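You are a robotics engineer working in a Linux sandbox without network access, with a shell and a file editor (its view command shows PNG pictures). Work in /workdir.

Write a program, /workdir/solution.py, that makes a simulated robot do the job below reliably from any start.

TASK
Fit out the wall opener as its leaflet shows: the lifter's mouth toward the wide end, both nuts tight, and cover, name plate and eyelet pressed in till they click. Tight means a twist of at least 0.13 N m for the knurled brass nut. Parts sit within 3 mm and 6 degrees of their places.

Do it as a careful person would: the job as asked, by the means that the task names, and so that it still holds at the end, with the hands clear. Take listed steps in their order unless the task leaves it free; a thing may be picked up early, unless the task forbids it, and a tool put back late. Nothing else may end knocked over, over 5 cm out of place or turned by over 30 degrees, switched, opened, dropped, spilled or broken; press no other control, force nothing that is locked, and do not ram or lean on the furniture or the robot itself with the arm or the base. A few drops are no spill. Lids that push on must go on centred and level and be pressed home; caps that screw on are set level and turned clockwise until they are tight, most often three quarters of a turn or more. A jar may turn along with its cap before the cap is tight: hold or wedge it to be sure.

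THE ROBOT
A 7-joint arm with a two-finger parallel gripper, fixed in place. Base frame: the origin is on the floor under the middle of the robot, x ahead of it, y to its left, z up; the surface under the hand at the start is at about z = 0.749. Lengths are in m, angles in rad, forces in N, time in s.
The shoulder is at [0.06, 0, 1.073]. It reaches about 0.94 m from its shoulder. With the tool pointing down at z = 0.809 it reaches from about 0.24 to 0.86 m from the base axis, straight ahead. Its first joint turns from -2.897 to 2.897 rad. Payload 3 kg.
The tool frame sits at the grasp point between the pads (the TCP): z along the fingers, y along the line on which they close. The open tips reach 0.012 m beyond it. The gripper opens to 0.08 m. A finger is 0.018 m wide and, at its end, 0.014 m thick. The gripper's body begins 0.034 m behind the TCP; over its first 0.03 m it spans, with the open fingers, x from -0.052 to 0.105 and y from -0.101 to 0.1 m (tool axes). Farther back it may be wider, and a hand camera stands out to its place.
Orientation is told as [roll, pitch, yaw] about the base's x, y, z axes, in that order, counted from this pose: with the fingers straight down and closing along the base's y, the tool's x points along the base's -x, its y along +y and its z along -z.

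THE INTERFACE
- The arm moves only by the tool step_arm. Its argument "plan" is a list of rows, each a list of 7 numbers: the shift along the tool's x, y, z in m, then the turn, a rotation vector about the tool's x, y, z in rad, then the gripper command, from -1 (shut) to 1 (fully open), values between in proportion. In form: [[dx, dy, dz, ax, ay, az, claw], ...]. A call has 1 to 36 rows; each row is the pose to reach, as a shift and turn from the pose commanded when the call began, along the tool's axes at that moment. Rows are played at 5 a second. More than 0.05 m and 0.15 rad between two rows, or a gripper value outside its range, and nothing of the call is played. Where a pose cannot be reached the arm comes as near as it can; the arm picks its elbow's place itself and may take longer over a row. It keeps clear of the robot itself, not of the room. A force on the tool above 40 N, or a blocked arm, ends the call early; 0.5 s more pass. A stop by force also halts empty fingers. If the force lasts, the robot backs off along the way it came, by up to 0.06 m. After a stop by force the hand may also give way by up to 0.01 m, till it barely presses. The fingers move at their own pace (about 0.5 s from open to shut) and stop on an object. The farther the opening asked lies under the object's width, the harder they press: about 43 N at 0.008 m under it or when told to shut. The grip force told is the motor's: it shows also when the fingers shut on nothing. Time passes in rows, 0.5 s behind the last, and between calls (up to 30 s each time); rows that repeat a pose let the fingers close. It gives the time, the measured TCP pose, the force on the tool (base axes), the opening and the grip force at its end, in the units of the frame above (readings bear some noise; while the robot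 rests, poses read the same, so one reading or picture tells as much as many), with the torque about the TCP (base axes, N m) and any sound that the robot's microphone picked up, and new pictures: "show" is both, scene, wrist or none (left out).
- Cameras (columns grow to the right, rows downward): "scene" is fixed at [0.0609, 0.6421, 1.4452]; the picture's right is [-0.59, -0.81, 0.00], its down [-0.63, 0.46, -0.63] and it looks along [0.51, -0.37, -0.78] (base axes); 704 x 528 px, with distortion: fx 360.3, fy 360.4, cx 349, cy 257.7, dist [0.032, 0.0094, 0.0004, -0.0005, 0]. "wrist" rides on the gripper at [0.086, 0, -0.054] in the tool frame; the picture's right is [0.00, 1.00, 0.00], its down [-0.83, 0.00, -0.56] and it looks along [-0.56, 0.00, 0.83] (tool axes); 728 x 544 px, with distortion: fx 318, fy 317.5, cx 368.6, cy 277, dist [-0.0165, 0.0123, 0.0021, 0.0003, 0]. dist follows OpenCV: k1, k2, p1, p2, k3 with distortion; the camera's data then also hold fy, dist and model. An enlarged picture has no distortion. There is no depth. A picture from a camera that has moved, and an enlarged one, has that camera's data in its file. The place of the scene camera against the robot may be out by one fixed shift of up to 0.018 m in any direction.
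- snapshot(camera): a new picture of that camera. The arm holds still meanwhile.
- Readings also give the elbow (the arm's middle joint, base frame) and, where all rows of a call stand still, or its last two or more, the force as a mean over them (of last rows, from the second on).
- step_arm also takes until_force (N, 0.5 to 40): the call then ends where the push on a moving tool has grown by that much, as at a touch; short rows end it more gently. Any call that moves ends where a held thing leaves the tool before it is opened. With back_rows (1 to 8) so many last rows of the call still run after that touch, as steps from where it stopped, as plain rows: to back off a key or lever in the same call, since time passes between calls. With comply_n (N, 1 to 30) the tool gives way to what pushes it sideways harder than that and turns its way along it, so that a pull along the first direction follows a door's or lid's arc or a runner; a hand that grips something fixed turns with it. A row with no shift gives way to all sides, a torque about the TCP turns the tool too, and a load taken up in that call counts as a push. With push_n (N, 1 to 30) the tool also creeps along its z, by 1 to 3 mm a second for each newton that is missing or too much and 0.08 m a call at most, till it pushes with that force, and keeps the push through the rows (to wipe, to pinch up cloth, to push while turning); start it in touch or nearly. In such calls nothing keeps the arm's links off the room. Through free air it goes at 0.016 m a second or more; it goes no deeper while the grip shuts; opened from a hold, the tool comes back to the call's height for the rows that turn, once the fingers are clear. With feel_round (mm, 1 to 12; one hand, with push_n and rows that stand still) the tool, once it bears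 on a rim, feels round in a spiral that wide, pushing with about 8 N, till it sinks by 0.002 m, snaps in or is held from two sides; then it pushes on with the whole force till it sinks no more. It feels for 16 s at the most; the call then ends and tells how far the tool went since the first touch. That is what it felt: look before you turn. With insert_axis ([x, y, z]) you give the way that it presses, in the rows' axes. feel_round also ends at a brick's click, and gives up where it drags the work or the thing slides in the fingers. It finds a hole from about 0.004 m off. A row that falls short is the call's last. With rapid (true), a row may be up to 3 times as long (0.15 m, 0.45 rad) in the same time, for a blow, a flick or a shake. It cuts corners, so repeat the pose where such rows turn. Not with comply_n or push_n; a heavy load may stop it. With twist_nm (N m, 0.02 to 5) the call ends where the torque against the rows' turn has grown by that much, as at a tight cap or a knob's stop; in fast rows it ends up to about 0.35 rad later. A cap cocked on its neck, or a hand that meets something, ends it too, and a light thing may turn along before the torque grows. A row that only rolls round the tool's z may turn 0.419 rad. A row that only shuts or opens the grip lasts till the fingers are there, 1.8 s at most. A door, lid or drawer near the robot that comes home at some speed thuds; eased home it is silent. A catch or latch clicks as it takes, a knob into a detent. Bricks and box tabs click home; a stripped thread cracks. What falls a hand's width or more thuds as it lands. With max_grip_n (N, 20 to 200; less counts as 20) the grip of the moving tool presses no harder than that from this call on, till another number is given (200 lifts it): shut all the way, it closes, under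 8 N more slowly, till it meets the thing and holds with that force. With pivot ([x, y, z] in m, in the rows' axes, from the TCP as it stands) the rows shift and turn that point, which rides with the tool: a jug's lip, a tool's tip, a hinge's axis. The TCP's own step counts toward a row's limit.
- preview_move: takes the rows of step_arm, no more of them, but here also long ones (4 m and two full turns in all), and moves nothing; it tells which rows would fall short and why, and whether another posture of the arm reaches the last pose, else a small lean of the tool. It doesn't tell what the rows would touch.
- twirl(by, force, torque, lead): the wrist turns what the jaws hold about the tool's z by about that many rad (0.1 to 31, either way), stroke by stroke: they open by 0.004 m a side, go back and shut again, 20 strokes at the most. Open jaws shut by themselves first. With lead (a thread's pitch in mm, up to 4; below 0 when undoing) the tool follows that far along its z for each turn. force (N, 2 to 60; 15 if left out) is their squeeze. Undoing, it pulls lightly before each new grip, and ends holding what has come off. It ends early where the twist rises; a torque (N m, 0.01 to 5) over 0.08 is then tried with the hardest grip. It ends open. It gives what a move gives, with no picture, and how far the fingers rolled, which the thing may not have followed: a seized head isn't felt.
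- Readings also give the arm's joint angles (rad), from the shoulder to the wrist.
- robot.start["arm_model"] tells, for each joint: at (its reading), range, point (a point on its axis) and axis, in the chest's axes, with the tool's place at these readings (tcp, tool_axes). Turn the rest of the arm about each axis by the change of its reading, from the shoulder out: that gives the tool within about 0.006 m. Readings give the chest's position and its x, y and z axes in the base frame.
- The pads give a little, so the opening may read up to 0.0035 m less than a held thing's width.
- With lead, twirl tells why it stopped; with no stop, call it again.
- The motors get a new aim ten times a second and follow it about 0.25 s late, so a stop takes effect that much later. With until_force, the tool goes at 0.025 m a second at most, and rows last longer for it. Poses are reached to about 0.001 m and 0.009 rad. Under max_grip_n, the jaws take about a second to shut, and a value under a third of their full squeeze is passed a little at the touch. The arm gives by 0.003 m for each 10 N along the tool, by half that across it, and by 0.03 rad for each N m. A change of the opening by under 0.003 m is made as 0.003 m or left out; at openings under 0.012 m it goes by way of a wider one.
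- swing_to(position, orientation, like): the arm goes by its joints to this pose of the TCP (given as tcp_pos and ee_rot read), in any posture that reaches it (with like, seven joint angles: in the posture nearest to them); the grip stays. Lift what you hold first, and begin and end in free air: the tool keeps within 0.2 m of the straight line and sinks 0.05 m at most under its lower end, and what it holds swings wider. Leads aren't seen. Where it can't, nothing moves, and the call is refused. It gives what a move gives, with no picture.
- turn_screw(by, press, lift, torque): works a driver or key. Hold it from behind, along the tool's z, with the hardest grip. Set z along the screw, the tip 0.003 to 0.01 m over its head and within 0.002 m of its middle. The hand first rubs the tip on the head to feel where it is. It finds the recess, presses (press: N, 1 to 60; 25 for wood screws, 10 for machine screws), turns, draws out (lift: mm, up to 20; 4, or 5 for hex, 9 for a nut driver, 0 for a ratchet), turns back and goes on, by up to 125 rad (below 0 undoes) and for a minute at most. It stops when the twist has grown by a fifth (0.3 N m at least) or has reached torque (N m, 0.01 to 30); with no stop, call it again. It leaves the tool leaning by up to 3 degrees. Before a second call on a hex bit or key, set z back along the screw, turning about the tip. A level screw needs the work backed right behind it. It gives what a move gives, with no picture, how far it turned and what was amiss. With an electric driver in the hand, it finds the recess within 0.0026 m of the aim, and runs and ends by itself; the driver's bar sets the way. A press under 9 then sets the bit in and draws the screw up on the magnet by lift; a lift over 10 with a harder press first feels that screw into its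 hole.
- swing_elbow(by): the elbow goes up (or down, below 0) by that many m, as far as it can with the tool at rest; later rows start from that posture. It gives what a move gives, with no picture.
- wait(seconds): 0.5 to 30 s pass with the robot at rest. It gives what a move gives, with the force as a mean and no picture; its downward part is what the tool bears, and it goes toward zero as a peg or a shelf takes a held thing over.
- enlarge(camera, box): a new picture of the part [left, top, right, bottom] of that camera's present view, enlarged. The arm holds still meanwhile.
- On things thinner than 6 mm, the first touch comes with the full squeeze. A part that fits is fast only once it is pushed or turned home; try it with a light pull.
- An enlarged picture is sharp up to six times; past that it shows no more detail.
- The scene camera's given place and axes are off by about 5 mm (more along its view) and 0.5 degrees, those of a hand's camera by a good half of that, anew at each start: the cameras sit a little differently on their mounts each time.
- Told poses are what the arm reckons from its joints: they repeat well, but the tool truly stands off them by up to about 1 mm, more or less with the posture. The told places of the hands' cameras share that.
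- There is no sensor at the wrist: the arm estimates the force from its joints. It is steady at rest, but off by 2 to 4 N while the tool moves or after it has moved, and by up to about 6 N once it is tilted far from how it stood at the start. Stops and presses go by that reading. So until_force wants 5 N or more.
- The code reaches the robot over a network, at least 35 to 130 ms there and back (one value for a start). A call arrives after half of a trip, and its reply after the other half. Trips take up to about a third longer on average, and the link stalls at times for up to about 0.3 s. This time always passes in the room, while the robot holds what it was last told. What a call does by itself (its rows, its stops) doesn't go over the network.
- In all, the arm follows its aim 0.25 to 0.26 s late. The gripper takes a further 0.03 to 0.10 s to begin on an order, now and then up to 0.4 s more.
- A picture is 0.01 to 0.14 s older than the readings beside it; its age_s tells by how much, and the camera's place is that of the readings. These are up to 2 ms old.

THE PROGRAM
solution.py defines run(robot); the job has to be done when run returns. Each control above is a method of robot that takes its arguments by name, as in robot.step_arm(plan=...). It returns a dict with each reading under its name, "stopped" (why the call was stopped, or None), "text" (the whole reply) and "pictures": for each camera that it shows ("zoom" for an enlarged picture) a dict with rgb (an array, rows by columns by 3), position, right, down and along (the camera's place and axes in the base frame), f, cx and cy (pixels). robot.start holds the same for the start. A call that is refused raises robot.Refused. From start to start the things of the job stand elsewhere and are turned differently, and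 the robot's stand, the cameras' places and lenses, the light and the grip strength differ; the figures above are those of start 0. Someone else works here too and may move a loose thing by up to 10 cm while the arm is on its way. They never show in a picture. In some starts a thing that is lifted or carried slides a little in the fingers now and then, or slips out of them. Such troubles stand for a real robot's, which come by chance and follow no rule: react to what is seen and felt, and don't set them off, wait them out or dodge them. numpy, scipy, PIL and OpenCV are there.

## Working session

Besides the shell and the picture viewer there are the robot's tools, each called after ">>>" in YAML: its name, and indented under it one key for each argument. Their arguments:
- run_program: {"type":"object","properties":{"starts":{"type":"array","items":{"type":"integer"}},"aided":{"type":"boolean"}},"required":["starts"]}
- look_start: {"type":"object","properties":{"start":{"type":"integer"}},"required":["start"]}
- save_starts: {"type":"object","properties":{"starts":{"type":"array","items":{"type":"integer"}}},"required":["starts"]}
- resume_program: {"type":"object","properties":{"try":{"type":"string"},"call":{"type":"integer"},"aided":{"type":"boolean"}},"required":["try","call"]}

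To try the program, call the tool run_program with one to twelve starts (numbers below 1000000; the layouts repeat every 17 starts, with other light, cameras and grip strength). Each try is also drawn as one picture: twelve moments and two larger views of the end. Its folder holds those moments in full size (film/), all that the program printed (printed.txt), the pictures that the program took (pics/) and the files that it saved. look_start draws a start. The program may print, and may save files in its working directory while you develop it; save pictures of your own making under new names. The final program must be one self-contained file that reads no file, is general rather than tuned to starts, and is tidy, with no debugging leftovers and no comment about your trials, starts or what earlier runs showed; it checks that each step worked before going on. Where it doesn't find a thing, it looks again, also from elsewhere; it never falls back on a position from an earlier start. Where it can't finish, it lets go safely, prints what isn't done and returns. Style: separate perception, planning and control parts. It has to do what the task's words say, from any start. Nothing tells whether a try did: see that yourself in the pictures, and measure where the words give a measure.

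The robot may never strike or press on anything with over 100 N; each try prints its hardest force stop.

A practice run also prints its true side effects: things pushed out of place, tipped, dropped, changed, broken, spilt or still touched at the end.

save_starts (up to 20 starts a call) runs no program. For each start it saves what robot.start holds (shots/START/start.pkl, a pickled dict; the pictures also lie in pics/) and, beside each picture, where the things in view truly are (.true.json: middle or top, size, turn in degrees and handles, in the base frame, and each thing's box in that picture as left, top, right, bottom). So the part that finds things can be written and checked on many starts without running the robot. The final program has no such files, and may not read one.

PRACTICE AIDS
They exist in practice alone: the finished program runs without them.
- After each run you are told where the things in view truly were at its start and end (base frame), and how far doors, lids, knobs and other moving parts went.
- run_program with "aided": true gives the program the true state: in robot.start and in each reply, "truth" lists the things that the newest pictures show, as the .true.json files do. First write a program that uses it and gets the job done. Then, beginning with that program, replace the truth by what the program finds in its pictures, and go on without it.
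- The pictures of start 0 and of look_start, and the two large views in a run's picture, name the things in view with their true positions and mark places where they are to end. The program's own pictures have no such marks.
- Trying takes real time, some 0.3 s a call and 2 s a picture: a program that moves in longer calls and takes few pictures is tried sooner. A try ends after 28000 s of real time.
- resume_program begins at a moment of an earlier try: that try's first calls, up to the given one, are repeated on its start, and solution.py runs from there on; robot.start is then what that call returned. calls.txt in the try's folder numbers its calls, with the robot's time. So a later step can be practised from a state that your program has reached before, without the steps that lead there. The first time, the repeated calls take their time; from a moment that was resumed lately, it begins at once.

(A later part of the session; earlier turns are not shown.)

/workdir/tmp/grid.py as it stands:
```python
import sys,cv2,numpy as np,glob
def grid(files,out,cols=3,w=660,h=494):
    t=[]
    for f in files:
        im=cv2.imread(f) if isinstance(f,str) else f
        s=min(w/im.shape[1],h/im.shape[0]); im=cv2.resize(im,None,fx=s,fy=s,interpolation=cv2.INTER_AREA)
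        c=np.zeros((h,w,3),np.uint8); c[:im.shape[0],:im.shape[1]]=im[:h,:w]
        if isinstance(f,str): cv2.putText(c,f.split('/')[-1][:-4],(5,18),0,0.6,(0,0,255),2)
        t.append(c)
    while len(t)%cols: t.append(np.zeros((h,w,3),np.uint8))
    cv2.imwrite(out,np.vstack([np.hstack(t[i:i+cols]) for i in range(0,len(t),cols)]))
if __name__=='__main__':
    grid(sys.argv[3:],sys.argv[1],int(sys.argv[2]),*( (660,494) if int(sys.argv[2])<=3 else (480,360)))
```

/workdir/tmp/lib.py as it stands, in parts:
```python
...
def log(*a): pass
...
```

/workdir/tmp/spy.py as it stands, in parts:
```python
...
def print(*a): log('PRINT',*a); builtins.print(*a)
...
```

View /workdir/tmp/o.png

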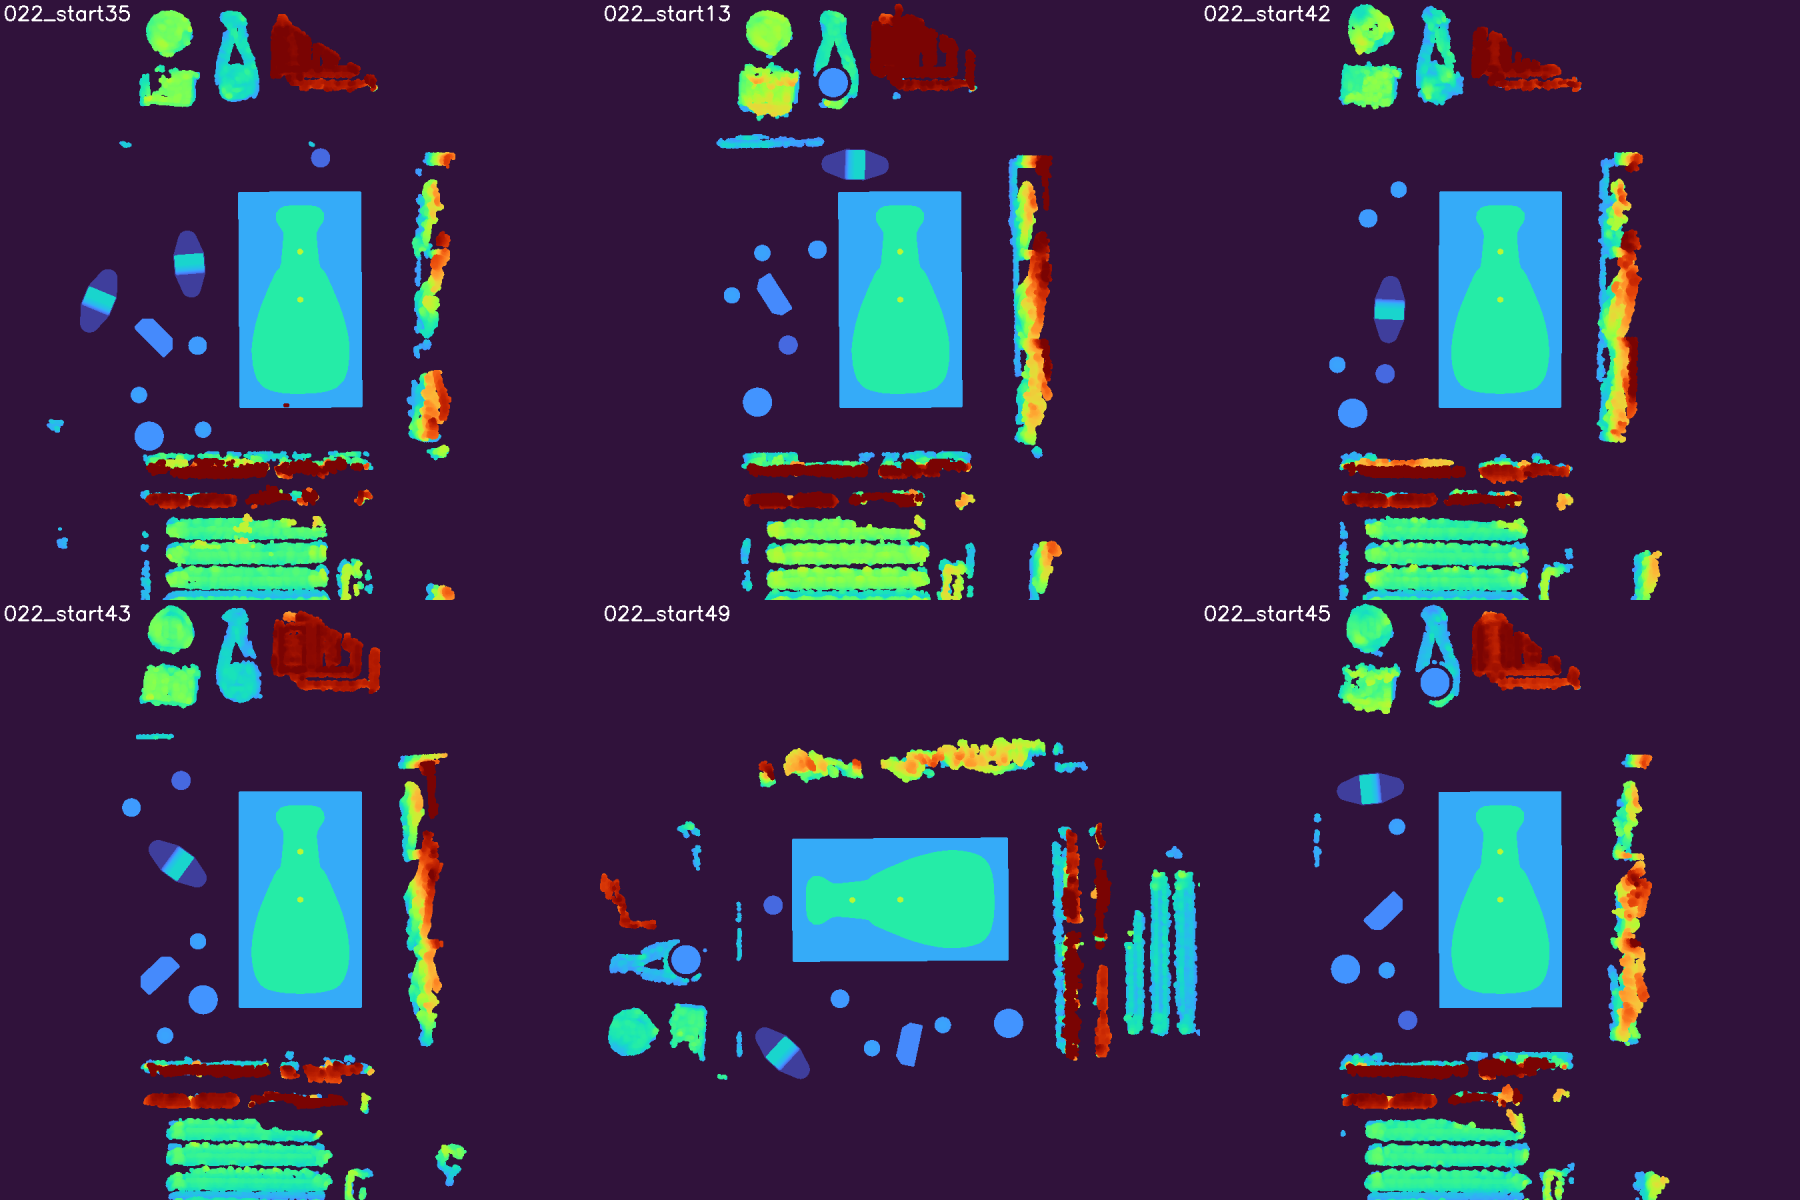

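```bash
cd /workdir && python - <<'EOF'
exec(open('/workdir/tmp/lib.py').read())
import re,collections
R=collections.defaultdict(list); H=collections.defaultdict(list)
for f in sorted(glob.glob('runs/022_*/log.txt')):
    L=open(f).read().split('\n'); kind=None
    for i,l in enumerate(L):
        if l.startswith('confirm'):
            c=eval(l[8:]); b=max(c,key=lambda x:x[3]*(1+x[4])); far='pic' in L[i-1] and 'snaps' in ''.join(L[max(0,i-3):i-1]); kind=b[0]
            R[b[0],far].append(round(b[3]*(1+b[4])/2,2))
        if l.startswith('held firm'): H[kind].append((float(l.split()[-1]),float(L[i+1].split()[-1])))
for k in sorted(R): print(k,sorted(R[k]))
for k in H: print(k,H[k])
EOF
```

```text
('cover', False) [0.0, 0.73, 0.88, 0.9, 0.93, 0.93, 0.94]
('cover', True) [0.95, 0.96, 0.96, 0.96, 0.96, 0.96, 0.97]
('eyelet', False) [0.81, 0.91, 0.92, 0.93, 0.93, 0.93, 0.95]
('eyelet', True) [0.67, 0.69, 0.76, 0.8, 0.84, 0.88, 0.93, 0.94, 0.94, 0.99, 0.99]
('lifter', False) [0.65, 0.67, 0.69, 0.7, 0.7, 0.75, 0.79, 0.79]
('lifter', True) [0.67, 0.75, 0.76, 0.78, 0.8, 0.83, 0.87]
('magnet', False) [0.45, 0.46, 0.46, 0.46, 0.46, 0.46, 0.46, 0.46, 0.46, 0.47, 0.47, 0.47, 0.47, 0.47, 0.47, 0.47, 0.47, 0.47, 0.47, 0.48, 0.48, 0.48, 0.48, 0.48, 0.58, 0.64, 0.68, 0.71, 0.72, 0.77, 0.86, 0.86, 0.88]
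('magnet', True) [0.6, 0.65, 0.65, 0.66, 0.7, 0.73, 0.76, 0.76, 0.77, 0.79, 0.79, 0.8, 0.8, 0.8, 0.83, 0.83, 0.84, 0.84, 0.86, 0.86, 0.86, 0.87, 0.87, 0.87, 0.88, 0.88, 0.89, 0.91]
('name plate', False) [0.05, 0.1, 0.51, 0.59, 0.61, 0.63, 0.64, 0.67]
('name plate', True) [0.35, 0.4, 0.6, 0.61, 0.65, 0.66, 0.68, 0.71, 0.72, 0.76]
('nut', False) [0.51, 0.8, 0.83, 0.85, 0.85, 0.86, 0.86, 0.86, 0.88, 0.89, 0.89, 0.9, 0.9, 0.91]
('nut', True) [0.4, 0.47, 0.67, 0.7, 0.8, 0.81, 0.84, 0.84, 0.85, 0.86, 0.87, 0.87, 0.87, 0.88, 0.88]
magnet [(0.65, 0.94), (0.74, 0.88), (0.98, 0.96), (0.92, 0.98), (0.94, 0.96), (0.76, 0.92), (0.65, 0.98), (0.98, 0.96), (0.65, 0.94)]
cover [(0.95, 0.95), (0.97, 0.95), (0.79, 1.0), (0.95, 0.95), (0.87, 0.97), (0.78, 0.95)]
name plate [(0.68, 0.69), (0.84, 0.84), (0.8, 0.67), (0.55, 0.75), (0.75, 0.78), (0.7, 0.72), (0.62, 0.6)]
eyelet [(0.68, 0.99), (0.99, 0.99), (0.98, 0.71), (0.85, 1.0), (0.99, 1.0), (0.83, 0.84)]
lifter [(0.94, 0.94), (0.84, 0.87), (0.85, 0.87), (0.63, 0.9), (0.94, 0.93), (0.8, 0.8)]
nut [(0.95, 0.82), (0.33, 0.49), (0.53, 0.8), (0.47, 0.5), (0.62, 0.83), (0.95, 0.93), (0.77, 0.89), (0.84, 0.59), (0.86, 0.86), (0.77, 0.95), (0.89, 0.86), (0.86, 0.83), (0.86, 0.88), (0.86, 0.89), (0.84, 0.84)]
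```

```bash
cd /workdir; ls; wc -l src/*.py tmp/spy.py; cat build.sh; cat src/a_geometry.py src/b_models.py
```

```text
__pycache__
build.sh
pics
runs
shots
solution.py
src
start0
tmp
  176 src/a_geometry.py
  135 src/b_models.py
  180 src/c_view.py
   24 src/d_scan.py
   48 src/e_stereo.py
  160 src/f_parts.py
   45 src/g_eyes.py
  102 src/h_bench.py
  111 src/m_kinematics.py
   71 src/n_terrain.py
  252 src/o_planner.py
  111 src/p_arm.py
  371 src/q_job.py
   32 tmp/spy.py
 1818 total
#!/bin/bash
cd /workdir
cat src/[a-y]_*.py tmp/spy.py > solution.py
python -m py_compile solution.py && python -m pyflakes solution.py 2>/dev/null | head
import contextlib
import functools
import itertools
from dataclasses import dataclass, replace

import cv2
import numpy as np
from scipy.spatial import ConvexHull, cKDTree
from scipy.spatial.transform import Rotation

MM = 1e-3
DEG = np.pi / 180


# ======================================================================================
# Geometry: poses are 4 x 4 matrices
# ======================================================================================

def pose_of(position=(0, 0, 0), yaw=0.0, pitch=0.0, roll=0.0):
    pose = np.eye(4)
    pose[:3, :3] = Rotation.from_euler("xyz", [roll, pitch, yaw]).as_matrix()
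    pose[:3, 3] = position
    return pose


def twist_pose(twist):
    """The pose given by a shift and a rotation vector."""
    pose = np.eye(4)
    pose[:3, :3] = Rotation.from_rotvec(twist[3:6]).as_matrix()
    pose[:3, 3] = twist[:3]
    return pose


def twist_of(pose):
    return np.r_[pose[:3, 3], Rotation.from_matrix(pose[:3, :3]).as_rotvec()]


def inverse(pose):
    result = np.eye(4)
    result[:3, :3] = pose[:3, :3].T
    result[:3, 3] = -pose[:3, :3].T @ pose[:3, 3]
    return result


def apply(pose, points):
    return np.asarray(points) @ pose[:3, :3].T + pose[:3, 3]


def shifted(pose, shift):
    result = pose.copy()
    result[:3, 3] += shift
    return result


def raised(pose, height):
    return shifted(pose, (0, 0, height))


def turned_about(axis, angle, pose):
    """The pose turned about the z of another pose."""
    return axis @ pose_of(yaw=angle) @ inverse(axis) @ pose


def yaw_of(pose):
    return np.arctan2(-pose[0, 1], pose[1, 1])


def tilt_of(pose):
    return np.arccos(np.clip(pose[2, 2], -1, 1))


def wrap(angle):
    return (angle + np.pi) % (2 * np.pi) - np.pi


def unit(vectors):
    return vectors / (np.linalg.norm(vectors, axis=-1, keepdims=True) + 1e-12)


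def flat_distance(a, b):
    return np.linalg.norm(a[:2, 3] - b[:2, 3])


def circle(radius, x=0.0, sides=36):
    angles = np.arange(sides) * 2 * np.pi / sides
    return np.c_[x + radius * np.cos(angles), radius * np.sin(angles)]


def at_height(outline, z):
    return np.c_[outline, np.full(len(outline), z)]


def mirrored(half):
    """The anticlockwise outline whose half at y > 0 is given, from +x to -x."""
    half = np.array(half, float)
    return np.vstack([half, half[::-1] * [1, -1]])


def along_segment(a, b, spacing):
    count = max(1, round(np.linalg.norm(b - a) / spacing))
    return a + ((np.arange(count) + 0.5) / count)[:, None] * (b - a)


class Solid:
    """A convex body, from its corners in mm: face planes and points along its edges."""

    def __init__(self, *corners, crease=30 * DEG, spacing=1.5 * MM):
        hull = ConvexHull(np.vstack(corners) * MM)
        self.corners = hull.points[hull.vertices]
        self.planes = np.unique(hull.equations.round(7), axis=0)
        rows = []
        for face, (simplex, neighbours) in enumerate(zip(hull.simplices, hull.neighbors)):
            for k, other in enumerate(neighbours):
                n1, n2 = hull.equations[face, :3], hull.equations[other, :3]
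                if other > face and n1 @ n2 < 0.9999:
                    a, b = hull.points[np.delete(simplex, k)]
                    rows += [np.r_[p, unit(b - a), n1, n2] for p in along_segment(a, b, spacing)]
        self.points, self.tangents, self.normals1, self.normals2 = np.hsplit(np.array(rows), 4)
        self.sharp = (self.normals1 * self.normals2).sum(1) < np.cos(crease)

    def edges(self, eye):
        """Rows of point, tangent and polarity for the silhouette and the creases facing the eye."""
        front1 = ((eye - self.points) * self.normals1).sum(1) > 0
        front2 = ((eye - self.points) * self.normals2).sum(1) > 0
        seen = (front1 != front2) | (front1 & self.sharp)
        return np.c_[self.points[seen], self.tangents[seen], np.zeros(seen.sum())]

    def hides(self, points, eye, margin):
        """Which of the points lie behind or in this body, grown by the margin."""
        outside = points @ self.planes[:, :3].T + self.planes[:, 3] - margin
        rate = (eye - points) @ self.planes[:, :3].T
        crossing = -outside / np.where(np.abs(rate) < 1e-12, 1e-12, rate)
        enter = np.where(rate < 0, crossing, 0).max(1)
        leave = np.where(rate >= 0, crossing, 1).min(1)
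        return np.maximum(enter, 0) < leave


def line(corners, polarity, spacing=1.5):
    """Edge rows of a line through corners in mm; polarity 1 means darker on its left."""
    corners = np.array(corners, float)
    return np.array([np.r_[point * MM, unit(b - a), polarity] for a, b in zip(corners, corners[1:])
                     for point in along_segment(a, b, spacing)])


def rim(outline, z, polarity, spacing=1.5):
    """Edge rows of a level, anticlockwise outline; polarity 1 means darker inside."""
    return line(at_height(np.vstack([outline, outline[:1]]), z), polarity, spacing)


class Shape:
    """What a thing looks like: convex bodies and the rims on its upper faces."""

    def __init__(self, solids, rims=()):
        self.solids = solids
        self.rims = np.vstack([np.empty((0, 7)), *rims])

    def edges(self, eye):
        rows = [self.rims[self.rims[:, 2] < eye[2]]] + [solid.edges(eye) for solid in self.solids]
        rows = np.vstack(rows)
        return rows[~self.hides(rows[:, :3], eye, -0.1 * MM)]

    def hides(self, points, eye, margin):
        hidden = np.zeros(len(points), bool)
        for solid in self.solids:
            hidden |= solid.hides(points, eye, margin)
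        return hidden


def turned(*profile, x=0.0, **options):
    """A round body from (radius, height) pairs in mm."""
    return Solid(*[at_height(circle(radius, x), z) for radius, z in profile], **options)


def block(xs, ys, zs):
    return Solid(np.array(list(itertools.product(xs, ys, zs)), float))


# ======================================================================================
# Models of the kit and the hand (mm). A part's origin is the middle of its underside.
# The plaque's origin lies in its top face, with x toward the wide end.
# ======================================================================================

def inset(outline, width):
    edges = unit(np.roll(outline, -1, 0) - outline)
    after = np.c_[-edges[:, 1], edges[:, 0]]
    before = np.roll(after, 1, 0)
    return outline + width * (after + before) / (1 + (after * before).sum(1))[:, None]


def chamfered(outline, height, chamfer, **options):
    ends = inset(outline, chamfer)
    return Solid(at_height(ends, 0), at_height(outline, chamfer), at_height(outline, height - chamfer),
                 at_height(ends, height), **options)


def across_y(profile, half_width):
    """Corners of an (x, z) profile drawn out to both sides along y."""
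    profile = np.array(profile, float)
    return np.vstack([np.insert(profile, 1, y, axis=1) for y in (-half_width, half_width)])


SILHOUETTE_ONLY = np.pi

PLAQUE_OUTLINE = mirrored([
    (140.3, 0.5), (140, 13), (139, 27), (137.4, 36), (134.8, 46), (131.6, 53.2), (126.8, 58.9),
    (120.4, 63.7), (114, 66.6), (105, 69.3), (98, 70.7), (84, 72.2), (75, 72.3), (65, 71.6),
    (53.6, 70), (36.8, 66.4), (21.4, 61.8), (8.8, 57.4), (-17.8, 46.6), (-36.4, 38), (-42, 34.6),
    (-47.8, 29.2), (-55.4, 27.4), (-70, 26), (-84, 24.5), (-93, 23.8), (-101.2, 24.1),
    (-108.6, 28.2), (-115.2, 32.8), (-120.8, 35), (-129.4, 34.8), (-136, 29.4), (-138.8, 23.1),
    (-140, 14), (-140.3, 0.5)]) - [0.3, 0]
PLAQUE_HEIGHT = 28.8 * MM
JIG_OUTLINE, JIG_HEIGHT = mirrored([(161, 91), (-161, 91)]), 18 * MM
POCKET_X, SLOT_X, HOLE_X, STUD_XS, STUD_TOP = 52, 108, -117.1, (0, -72), 14
SLOT_OUTLINE = mirrored([(13.4, 30.4), (-3.8, 30.4), (-13.4, 20.8)]) + [SLOT_X, 0]
PLAQUE = Shape([turned((3, 0), (3, STUD_TOP), x=x, crease=SILHOUETTE_ONLY) for x in STUD_XS],
               [rim(PLAQUE_OUTLINE, -0.5, -1, 4), rim(SLOT_OUTLINE, -0.7, 1),
                rim(circle(20.45, POCKET_X, 72), -0.7, 1), rim(circle(7.35, HOLE_X), -0.5, 1)])

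SLAB = Shape([block((-140, 140), (-72, 72), (-20, -0.8))])

PLATE_OUTLINE = mirrored([(13, 30), (-3.7, 30), (-13, 20.7)])
LIFTER_CORNERS = np.vstack([circle(12.4, 36.1, 24), circle(12.4, -36.1, 24),
                            mirrored([(13.9, 21.2), (-13.9, 21.2)])])
LIFTER_OUTLINE = LIFTER_CORNERS[ConvexHull(LIFTER_CORNERS).vertices]
HOOD = [(13, 3), (13, 24), (2, 24), (-7, 19.4), (-13.2, 9.6), (-13.2, 3)]


@dataclass(eq=False)
class Kind:
    """A kind of part. Its colour is the mean and spread of `tints` against the bench."""
    name: str
    shape: Shape
    colour: tuple
    is_round: bool = True

    def __post_init__(self):
        self.corners = np.vstack([solid.corners for solid in self.shape.solids])
        self.radius = np.linalg.norm(self.corners[:, :2], axis=1).max()
        self.height = self.corners[:, 2].max()
        outline = ConvexHull(self.corners[:, :2])
        self.area, self.inner_radius = outline.volume, -outline.equations[:, 2].max()


BRASS = ((0, 0.33, -0.6), (0.9, 0.18, 0.28))
MAGNET = Kind("magnet", Shape([turned((11.5, 0), (12.5, 1.1), (12.5, 8.6), (11.4, 9.8))]),
              ((0.25, 0.15, 0.13), (0.7, 0.08, 0.12)))
COVER = Kind("cover", Shape([turned((19, 0), (19.95, 1), (19.95, 13.6), (19.45, 14.7), (18.8, 15.3),
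                                    crease=SILHOUETTE_ONLY)]),
             ((-0.55, 0.37, 0.02), (0.35, 0.1, 0.08)))
PLATE = Kind("name plate", Shape([chamfered(PLATE_OUTLINE, 14, 0.7)]),
             ((-0.4, -0.17, -0.05), (0.3, 0.1, 0.09)), is_round=False)
EYELET = Kind("eyelet", Shape([turned((7, 0), (7, 8)), turned((12, 8), (12, 16))],
                              [rim(circle(4.4, 0, 24), 16, 1)]), BRASS)
LIFTER = Kind("lifter",
              Shape([chamfered(LIFTER_OUTLINE, 5, 0.5, crease=SILHOUETTE_ONLY),
                     Solid(across_y(HOOD, 20), crease=SILHOUETTE_ONLY)],
                    [rim(circle(3.6, x, 16), 5, 0) for x in (-36, 36)]),
              ((-0.85, 0.19, 0.11), (0.4, 0.08, 0.09)), is_round=False)
NUT = Kind("nut", Shape([turned((9.35, 0), (10.35, 3.2), (10.35, 15.4), (8.1, 16.7), (3, 17))]), BRASS)
KINDS = (MAGNET, COVER, PLATE, EYELET, LIFTER, NUT)
NUT_PITCH = 1 * MM


@dataclass(frozen=True)
class Seat:
    """A part's place on the plaque: the height of its underside as it enters, and at home."""
    name: str
    kind: Kind
    x: float
    mouth: float
    home: float

    @property
    def clicks(self):
        return self.kind in (COVER, PLATE, EYELET)

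    def pose(self, plaque, height):
        return plaque @ pose_of((self.x, 0, height))


LEAFLET = [Seat(name, kind, x * MM, mouth * MM, home * MM) for name, kind, x, mouth, home in (
    ("magnet", MAGNET, POCKET_X, -5, -15),
    ("cover", COVER, POCKET_X, 0, -5),
    ("name plate", PLATE, SLOT_X, 0, -5),
    ("eyelet", EYELET, HOLE_X, 0, -8),
    ("lifter", LIFTER, np.mean(STUD_XS), STUD_TOP, 0),
    ("first nut", NUT, STUD_XS[0], STUD_TOP, 5.7),
    ("second nut", NUT, STUD_XS[1], STUD_TOP, 5.7))]

FULL_OPENING = 80 * MM


def finger_shape(gap):
    """The fingers at an opening, in the hand's frame."""
    solids = []
    for side in (-1, 1):
        inner = side * gap / MM / 2
        solids.append(block((-10, 10), (inner - side, inner + side * 15), (-12.5, 9)))
        solids.append(Solid(np.array([(x, inner + side * y, z) for x in (-12, 12)
                                      for y, z in ((7, 6), (15, 6), (7, 45), (30, 34), (30, 45))], float)))
    return Shape(solids)


# The edges of the fully open fingers that the hand camera sees, in the hand's frame.
FINGER_MARKS = Shape([], [
    line(np.array(corners) * [1, side, 1], -side * polarity, 0.7) for side in (-1, 1)
    for corners, polarity in (([(-9, 41, -9.2), (-9, 48.3, -9.2)], 1),
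                              ([(-9, 49.15, -8), (-9, 49.15, 4.5)], 1),
                              ([(-9, 54, -8), (-9, 54, 4.5)], 0),
                              ([(-7, 48.5, 5.5), (7, 48.5, 5.5)], 1),
                              ([(9, 47.5, 5.5), (9, 41, 5.5)], 1))])
```

```bash
cd /workdir; cat src/c_view.py src/d_scan.py
```

```text
# ======================================================================================
# Perception: pictures and model fitting
# ======================================================================================

def told_pose(picture):
    """The camera's pose as the robot tells it, with z along its view."""
    pose = np.eye(4)
    axes = np.c_[picture["right"], picture["down"], picture["along"]]
    pose[:3, :3], pose[:3, 3] = Rotation.from_matrix(axes).as_matrix(), picture["position"]
    return pose


class View:
    """A picture with its camera's pose, and the (shape, pose) pairs known to stand in the way."""

    def __init__(self, picture, pose, blockers=()):
        self.rgb = np.ascontiguousarray(picture["rgb"])
        self.focal = np.array([picture["f"], picture.get("fy", picture["f"])])
        self.centre = np.array([picture["cx"], picture["cy"]])
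        self.distortion = picture.get("dist")
        self.pose = pose
        self.blockers = list(blockers)
        self.smooth = cv2.GaussianBlur(self.rgb.astype(np.float32), (0, 0), 0.8)
        self.field = functools.cache(lambda sigma: edge_field(self.rgb, sigma))

    def pixels(self, local):
        """Pixels of points given in the camera's frame."""
        xy = local[..., :2] / np.maximum(local[..., 2:], 1e-3)
        if self.distortion is not None:
            k1, k2, p1, p2, k3 = self.distortion
            x, y = np.clip(xy[..., 0], -2.5, 2.5), np.clip(xy[..., 1], -2.5, 2.5)
            r = x * x + y * y
            gain = 1 + r * (k1 + r * (k2 + r * k3))
            xy = np.stack([x * gain + 2 * p1 * x * y + p2 * (r + 2 * x * x),
                           y * gain + 2 * p2 * x * y + p1 * (r + 2 * y * y)], -1)
        return self.centre + self.focal * xy

    def project(self, points):
        return self.pixels(apply(inverse(self.pose), points))

    def inside(self, pixels, border=2):
        size = np.array(self.rgb.shape[1::-1])
        return ((pixels >= border) & (pixels < size - 1 - border)).all(-1)

    def blocked(self, points):
        eye = self.pose[:3, 3]
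        hidden = np.zeros(len(points), bool)
        for shape, pose in self.blockers:
            back = inverse(pose)
            hidden |= shape.hides(apply(back, points), apply(back, eye), 0.6 * MM)
        return hidden

    def edges(self, shape, local):
        """The visible edge rows of a shape whose pose in the camera's frame is `local`,
        with their pixels, their normals in the picture and the size of a pixel there."""
        rows = shape.edges(inverse(local)[:3, 3])
        points = apply(local, rows[:, :3])
        pixels = self.pixels(points)
        ahead = self.pixels(apply(local, rows[:, :3] + 0.1 * MM * rows[:, 3:6])) - pixels
        keep = self.inside(pixels) & ~self.blocked(apply(self.pose, points))
        keep &= np.linalg.norm(ahead, axis=1) > 0.025 * MM * self.focal[0] / points[:, 2]
        normals = unit(np.c_[-ahead[:, 1], ahead[:, 0]])
        return rows[keep], pixels[keep], normals[keep], points[keep, 2] / self.focal[0]


def sample(image, pixels):
    grid = np.asarray(pixels, np.float32)
    return cv2.remap(image, grid[..., 0], grid[..., 1], cv2.INTER_LINEAR,
                     borderMode=cv2.BORDER_REPLICATE)


def edge_field(image, sigma, knee=0.035):
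    """Per pixel, the doubled direction of the colour edge there, with a length from 0 to 1."""
    levels = cv2.GaussianBlur(np.log(image.astype(np.float32) + 20), (0, 0), sigma)
    gx = cv2.Sobel(levels, cv2.CV_32F, 1, 0, scale=sigma / 8)
    gy = cv2.Sobel(levels, cv2.CV_32F, 0, 1, scale=sigma / 8)
    xx, yy, xy = (gx * gx).mean(2), (gy * gy).mean(2), (gx * gy).mean(2)
    return np.dstack([xx - yy, 2 * xy]) / (xx + yy + knee ** 2)[..., None]


def doubled(normals):
    return np.c_[normals[:, 0] ** 2 - normals[:, 1] ** 2, 2 * normals[:, 0] * normals[:, 1]]


def find_edges(view, pixels, normals, polarity, reach):
    """The offset in pixels of the best edge along each normal, and whether there is one."""
    offsets = np.arange(-reach - 1, reach + 2)
    lines = pixels[:, None] + normals[:, None] * offsets[:, None]
    across = np.c_[normals[:, 1], -normals[:, 0]][:, None]
    profile = np.mean([sample(view.smooth, lines + k * across) for k in range(-2, 3)], 0)
    slope = (profile[:, 2:] - profile[:, :-2]) / 2
    strength = np.linalg.norm(slope, axis=2) * (polarity[:, None] * slope.sum(2) >= 0)
    peak = (strength[:, 1:-1] >= strength[:, :-2]) & (strength[:, 1:-1] > strength[:, 2:])
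    merit = strength[:, 1:-1] * peak * np.exp(-(offsets[2:-2] / reach) ** 2)
    best = merit.argmax(1) + 1
    before, top, after = (strength[np.arange(len(best)), best + k] for k in (-1, 0, 1))
    fraction = np.clip(0.5 * (before - after) / np.minimum(before - 2 * top + after, -1e-6), -1, 1)
    return best - reach + fraction, (merit.max(1) > 0) & (top > 1.5 + 0.01 * profile.mean((1, 2)))


def fit_edges(views, shape, local_pose, spread, reaches):
    """Fit parameters so that the shape's edges lie on those of the pictures.

    local_pose(parameters, view) is the shape's pose in that camera's frame; the parameters
    are expected within `spread` of zero. Returns them and the share of edges that agree."""
    spread = np.asarray(spread, float)
    free = np.diag(spread)[spread > 0]
    scaled, support = np.zeros(len(free)), 0.0
    for reach in reaches:
        matches, expected = [], 0
        for view in views:
            rows, pixels, normals, size = view.edges(shape, local_pose(scaled @ free, view))
            if len(rows):
                span = max(2, round(reach / np.median(size)))
                offset, found = find_edges(view, pixels, normals, rows[:, 6], span)
                target = (pixels * normals).sum(1) + offset
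                matches.append((view, rows[found, :3], normals[found], target[found], size[found]))
                expected += len(rows)
        if sum(len(match[1]) for match in matches) < 8:
            return scaled @ free, 0.0

        def misses(values):
            return np.concatenate([
                ((view.pixels(apply(local_pose(values @ free, view), points)) * normals).sum(1)
                 - target) * size for view, points, normals, target, size in matches])

        noise = np.hypot(0.08 * MM, 0.25 * np.concatenate([match[4] for match in matches]))
        miss = misses(scaled)
        slopes = np.array([(misses(scaled + 0.01 * step) - miss) / 0.01
                           for step in np.eye(len(free))]).T
        change = np.zeros(len(free))
        for width in np.array([1, 0.6, 0.4, 0.3, 0.25, 0.25]) * reach:
            weight = 0.25 / noise ** 2 / (1 + ((miss + slopes @ change) / width) ** 2) ** 2
            weighted = slopes.T * weight
            change = -np.linalg.solve(weighted @ slopes + np.eye(len(free)),
                                      weighted @ miss + scaled)
        scaled = scaled + change
        support = (np.abs(miss + slopes @ change) < 2.5 * noise).sum() / expected
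    return scaled @ free, support


FINE_REACHES = np.array([1.2, 0.8, 0.5, 0.4, 0.35]) * MM


def fit_pose(views, shape, pose, spread, reaches=FINE_REACHES):
    """Refine a pose; `spread` tells how freely it may shift and turn along its own axes."""
    twist, support = fit_edges(views, shape, lambda t, v: inverse(v.pose) @ pose @ twist_pose(t),
                               spread, reaches)
    return pose @ twist_pose(twist), support


def search_pose(view, shape, poses, shifts, grain):
    """Of all the poses, each moved by all the shifts, the one whose edges match best."""
    back = inverse(view.pose)
    depth = apply(back, poses[0][:3, 3])[2]
    field = view.field(round(max(0.8, 0.5 * grain * view.focal[0] / depth), 1))
    moves = np.float32(shifts @ back[:3, :3].T)
    best = (-1.0, poses[0])
    for pose in poses:
        rows, pixels, normals, _ = view.edges(shape, back @ pose)
        if len(rows) < 8:
            continue
        some = slice(None, None, max(1, len(rows) // 120))
        points = np.float32(apply(back @ pose, rows[some, :3]))
        depths = points[:, 2] + moves[:, 2:]
        maps = [np.float32(pixels[some, k] - view.focal[k] * points[:, k] / points[:, 2])
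                + np.float32(view.focal[k]) * (points[:, k] + moves[:, k, None]) / depths for k in (0, 1)]
        found = cv2.remap(field, *maps, cv2.INTER_LINEAR, borderMode=cv2.BORDER_CONSTANT)
        scores = found.reshape(len(moves), -1) @ np.float32(doubled(normals[some]).ravel()) / len(points)
        if scores.max() > best[0]:
            best = (scores.max(), shifted(pose, shifts[scores.argmax()]))
    return best[1], best[0]


def shift_grid(axes, spans, grain):
    """All shifts along the given axes, up to their spans, in steps of the grain."""
    steps = [np.arange(-round(span / grain), round(span / grain) + 1) * grain for span in spans]
    return np.array(list(itertools.product(*steps))) @ np.array(axes, float)


def top_view(view, plane, extent, grain):
    """The picture laid out on a plane: rows run along the plane's y, columns along its x."""
    xs, ys = np.arange(extent[0], extent[1], grain), np.arange(extent[2], extent[3], grain)
    points = apply(plane, np.dstack([*np.meshgrid(xs, ys), np.zeros((len(ys), len(xs)))]))
    pixels = view.project(points)
    return sample(view.rgb, pixels), view.inside(pixels), points


def scan(view, outline, plane, extent, grain, yaws):
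    """The pose at which a level outline, given as edge rows, matches best on a plane."""
    image, seen, points = top_view(view, plane, extent, grain)
    field = edge_field(image, 1.0) * cv2.erode(seen.astype(np.uint8), np.ones((5, 5)))[..., None]
    half = int(np.linalg.norm(outline[:, :2], axis=1).max() / grain) + 2
    matches = []
    for yaw in yaws:
        turn = pose_of(yaw=yaw)[:2, :2]
        cells = np.round(outline[:, :2] @ turn.T / grain).astype(int) + half
        kernel = np.zeros((2 * half + 1, 2 * half + 1, 2), np.float32)
        np.add.at(kernel, (cells[:, 1], cells[:, 0]), -doubled(outline[:, 3:5] @ turn.T) / len(outline))
        score = sum(cv2.filter2D(field[..., k], -1, kernel[..., k], borderType=cv2.BORDER_CONSTANT)
                    for k in (0, 1))
        matches.append((score.max(), pose_of(points.reshape(-1, 3)[score.argmax()], yaw_of(plane) + yaw)))
    return max(matches, key=lambda match: match[0])[1]
```

```bash
cd /workdir; cat src/e_stereo.py src/f_parts.py
```

```text
def standing_points(views, table, grain=1.2 * MM, span=0.4):
    """Points of things that stand on the table, from overhead pictures taken side by side."""
    eye = views[0].pose[:3, 3]
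    plane = pose_of((*eye[:2], table))
    layers = []
    for view in views:
        image, seen, points = top_view(view, plane, (-span, span, -span, span), grain)
        blocked = view.blocked(points[::8, ::8].reshape(-1, 3)).reshape(seen[::8, ::8].shape)
        blocked = cv2.dilate(blocked.astype(np.uint8), np.ones((3, 3)))
        seen &= cv2.resize(blocked, seen.shape[::-1], interpolation=cv2.INTER_NEAREST) == 0
        levels = np.log(image.astype(np.float32) + 20)
        detail = cv2.GaussianBlur(levels, (0, 0), 0.8) - cv2.GaussianBlur(levels, (0, 0), 4)
        layers.append(np.dstack([detail, seen.astype(np.float32)]))
    contrast = np.abs(layers[0][..., :3]).sum(2)
    marked = (contrast > 0.1) & (layers[0][..., 3] > 0)
    baselines = [(view.pose[:2, 3] - eye[:2]) / grain for view in views[1:]]
    step = 1 / np.linalg.norm(baselines[0])
    parallaxes = np.arange(-0.8, 1.5, step)
    costs = np.empty((len(parallaxes), marked.sum()), np.float32)
    for row, parallax in zip(costs, parallaxes):
        cost = 0
        for layer, baseline in zip(layers[1:], baselines):
            other = cv2.warpAffine(layer, np.c_[np.eye(2), baseline * parallax], marked.shape[::-1])
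            difference = cv2.transform(cv2.absdiff(other, layers[0]), np.array([[1.0, 1, 1, 0]]))
            cost = cost + np.where(other[..., 3] > 0.99, difference, 1)
        row[:] = cv2.blur(cost, (7, 7))[marked]
    best, columns = np.clip(costs.argmin(0), 1, len(costs) - 2), np.arange(costs.shape[1])
    before, least, after = (costs[best + k, columns] for k in (-1, 0, 1))
    for k in range(-3, 4):
        costs[np.clip(best + k, 0, len(costs) - 1), columns] = np.inf
    sure = (least < 0.6 * costs.min(0)) & (least < 1.2 * cv2.blur(contrast, (7, 7))[marked])
    sure &= least <= np.minimum(before, after)
    fraction = 0.5 * (before - after) / np.maximum(np.maximum(before, after) - least, 1e-6)
    parallax, ground = (parallaxes[best] + step * fraction)[sure], points[marked][sure]
    found = ground + (eye - ground) * (parallax / (1 + parallax))[:, None]
    return found[found[:, 2] > table + 12 * MM]


def without_ghosts(points, views, bench):
    """The points, less those that are stray and those through which a view sees the bare bench."""
    for view in views:
        bare = (np.abs(tints(view.smooth, bench)) < [0.09, 0.5, 0.09]).all(2).astype(np.uint8)
        pixels = view.project(points)
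        columns, rows = np.clip(pixels.round().astype(int), 0, np.array(bare.shape[::-1]) - 1).T
        points = points[~(view.inside(pixels) & (cv2.erode(bare, np.ones((5, 5)))[rows, columns] > 0))]
    return points[cKDTree(points).query_ball_point(points, 8 * MM, return_length=True) >= 25]


# ======================================================================================
# Perception: finding the parts
# ======================================================================================

LIKELY = 0.36


@dataclass(eq=False)
class Sighting:
    """A part as it was seen, and how well its edges and its colour matched, each from 0 to 1."""
    kind: Kind
    pose: np.ndarray
    edges: float = 1.0
    colour: float = 1.0

    @property
    def score(self):
        return self.edges * self.colour

    @property
    def close_score(self):
        """The score from close by, where edges are sharp and bright metal mirrors what is near."""
        return self.edges * (1 + self.colour) / 2


def tints(rgb, bench):
    """Lightness, redness and blueness against the bench's colour, all as log ratios."""
    ratio = np.log(rgb.astype(np.float32) + 8) - np.log(bench + 8).astype(np.float32)
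    return ratio - ratio[..., 1:2] * np.float32([1, 0, 1])


def likeness(kind, rgb, bench):
    """How much each colour is that of a kind of part, from 0 to 1."""
    mean, spread = np.float32(kind.colour)[:, [1, 0, 2]]
    return 1 / (1 + (((tints(rgb, bench) - mean) / spread) ** 2).sum(-1) ** 2 / 9)


def bench_colour(view, plaque):
    """The colour of the bench top, from a band around the jig."""
    band = np.vstack([rim(JIG_OUTLINE + np.sign(JIG_OUTLINE) * width, -PLAQUE_HEIGHT / MM, 0, 5)[:, :3]
                      for width in (12, 20, 28)])
    points = apply(plaque, band)
    pixels = view.project(points)
    seen = view.inside(pixels) & ~view.blocked(points)
    return np.median(sample(view.smooth, pixels[seen][None])[0], 0) if seen.sum() > 40 else None


def ground_height(plaque, point):
    """The height of what a part at this point stands on: the plaque, its jig or the bench."""
    x, y, _ = apply(inverse(plaque), point) / MM
    for outline, height in ((PLAQUE_OUTLINE, PLAQUE_HEIGHT), (JIG_OUTLINE, JIG_HEIGHT)):
        if cv2.pointPolygonTest(np.float32(outline), (x, y), False) > 0:
            return plaque[2, 3] - PLAQUE_HEIGHT + height
    return plaque[2, 3] - PLAQUE_HEIGHT


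def colour_spots(kind, image, bench, grain, count):
    """Cells of a top view at the middle of patches with the colour and the size of a part."""
    inner = kind.radius / grain + 0.5
    outer = inner + 6 * MM / grain
    steps = np.arange(-int(outer), int(outer) + 1)
    distance = np.hypot(*np.meshgrid(steps, steps))
    disc, ring = distance <= inner, (distance > inner + 2) & (distance <= outer)
    kernel = (disc - ring * disc.sum() / ring.sum()) * grain ** 2 / kind.area
    response = cv2.filter2D(likeness(kind, image, bench), -1, np.float32(kernel))
    spots = []
    while len(spots) < count and response.max() > 0.2:
        row, column = np.unravel_index(response.argmax(), response.shape)
        spots.append((row, column))
        cv2.circle(response, (int(column), int(row)), int(inner), 0.0, -1)
    return spots


def colour_match(view, kind, pose, bench):
    """How well what is in sight of a part's outline is filled with its colour, from 0 to 1."""
    corners = apply(pose, kind.corners)
    corners = corners[~view.blocked(corners)]
    if len(corners) < 3:
        return 0.0
    outline = cv2.convexHull(np.int32(view.project(corners).round()))
    mask = cv2.fillConvexPoly(np.zeros(view.rgb.shape[:2], np.uint8), outline, 1) > 0
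    return min(1.0, likeness(kind, view.smooth[mask], bench).mean() / 0.55) if mask.any() else 0.0


def match_part(view, kind, place, span, grain, bench):
    """The best pose of a part that stands within the span of a place."""
    yaws = [0.0] if kind.is_round else np.linspace(0, 2 * np.pi, 72, endpoint=False)
    poses = [pose_of(place, yaw) for yaw in yaws]
    pose, agreement = search_pose(view, kind.shape, poses, shift_grid(np.eye(3)[:2], [span] * 2, grain), grain)
    spread = [3 * MM, 3 * MM, 0, 0, 0, 0 if kind.is_round else 0.1]
    fits = [fit_pose([view], kind.shape, pose @ pose_of(yaw=yaw), spread, np.r_[2 * grain, grain, FINE_REACHES])
            for yaw in ([0.0] if kind.is_round else [0.0, np.pi])]
    pose, support = max(fits, key=lambda fit: fit[1])
    return Sighting(kind, pose, np.sqrt(max(agreement, 0) * support), colour_match(view, kind, pose, bench))


def overlap(a, b):
    return flat_distance(a.pose, b.pose) < 0.75 * (a.kind.inner_radius + b.kind.inner_radius)


def in_full_view(view, sighting):
    corners = apply(sighting.pose, sighting.kind.corners)
    return view.inside(view.project(corners), 30).all() and not view.blocked(corners).any()


def find_parts(view, plaque, kinds, bench, grain=1.5 * MM):
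    """Sightings of these kinds of parts around the plaque, the best first."""
    plane = raised(plaque, 10 * MM - PLAQUE_HEIGHT)
    image, seen, points = top_view(view, plane, (-0.38, 0.3, -0.4, 0.16), grain)
    image[~seen] = bench
    eye, sightings = view.pose[:3, 3], []
    for kind in kinds:
        for cell in colour_spots(kind, image, bench, grain, 5):
            spot = points[cell]
            if view.blocked(spot[None])[0]:
                continue
            ground = ground_height(plaque, spot)
            place = spot + (eye - spot) * (ground + 0.6 * kind.height - spot[2]) / (eye[2] - spot[2])
            sightings.append(match_part(view, kind, (*place[:2], ground), 0.4 * kind.radius, grain, bench))
    kept = []
    for sighting in sorted(sightings, key=lambda sighting: -sighting.score):
        if sighting.score > LIKELY and not any(overlap(sighting, other) for other in kept):
            kept.append(sighting)
    return kept


def find_seated(view, seat, plaque, bench):
    """The best pose of a part that is somewhere between the mouth of its seat and home."""
    kind, grain = seat.kind, 0.7 * MM
    view.blockers.append((SLAB, raised(plaque, min(seat.mouth, 0))))
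    poses = [seat.pose(plaque, height) for height in np.arange(seat.home, seat.mouth + 2 * MM, grain)]
    pose, agreement = search_pose(view, kind.shape, poses, np.zeros((1, 3)), grain)
    spread = [0.4 * MM, 0.4 * MM, 2 * MM, 0.03, 0.03, 0 if kind.is_round else 0.01]
    pose, support = fit_pose([view], kind.shape, pose, spread, np.r_[2 * MM, 1.6 * MM, FINE_REACHES])
    log('seated', (twist_of(inverse(seat.pose(plaque, seat.home)) @ pose) * 1e3).round(1), round(agreement, 2), round(support, 2), round(colour_match(view, kind, pose, bench), 2))  #DEV
    return Sighting(kind, pose, np.sqrt(max(agreement, 0) * support), colour_match(view, kind, pose, bench))


def find_held(view, kind, hand, expected):
    """The pose of a part between the fingers, where it may have slid from the expected pose."""
    level = pose_of(hand[:3, 3], yaw_of(hand))

    def fit(pose, spread, reaches):
        def moved(twist):
            return level @ twist_pose(twist) @ inverse(level) @ pose

        twist, support = fit_edges([view], kind.shape, lambda t, v: inverse(v.pose) @ moved(t), spread, reaches)
        return moved(twist), support

    spin = 0 if kind.is_round else 0.01
    firm = fit(expected, [2 * MM, 1 * MM, 0.2 * MM, 0, 0, spin], np.r_[3 * MM, 2 * MM, FINE_REACHES])
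    tilted = [level @ pose_of(pitch=pitch) @ inverse(level) @ expected for pitch in np.arange(-24, 25, 6) * DEG]
    guess, _ = search_pose(view, kind.shape, tilted, shift_grid(level[:3, [0, 2]].T, [9 * MM] * 2, 0.7 * MM), 0.7 * MM)
    slid = fit(guess, [2 * MM, 1 * MM, 2 * MM, 0, 0.1, spin], np.r_[1.5 * MM, FINE_REACHES])
    for name, (pose, support) in (('firm', firm), ('slid', slid)):  #DEV
        log('held', name, (twist_of(inverse(level) @ pose @ inverse(expected) @ level) * 1e3).round(1), round(support, 2))  #DEV
    keep('held', kind=kind.name, expected=expected, firm=firm, slid=slid)  #DEV
    return slid if slid[1] > firm[1] + 0.08 else firm
```

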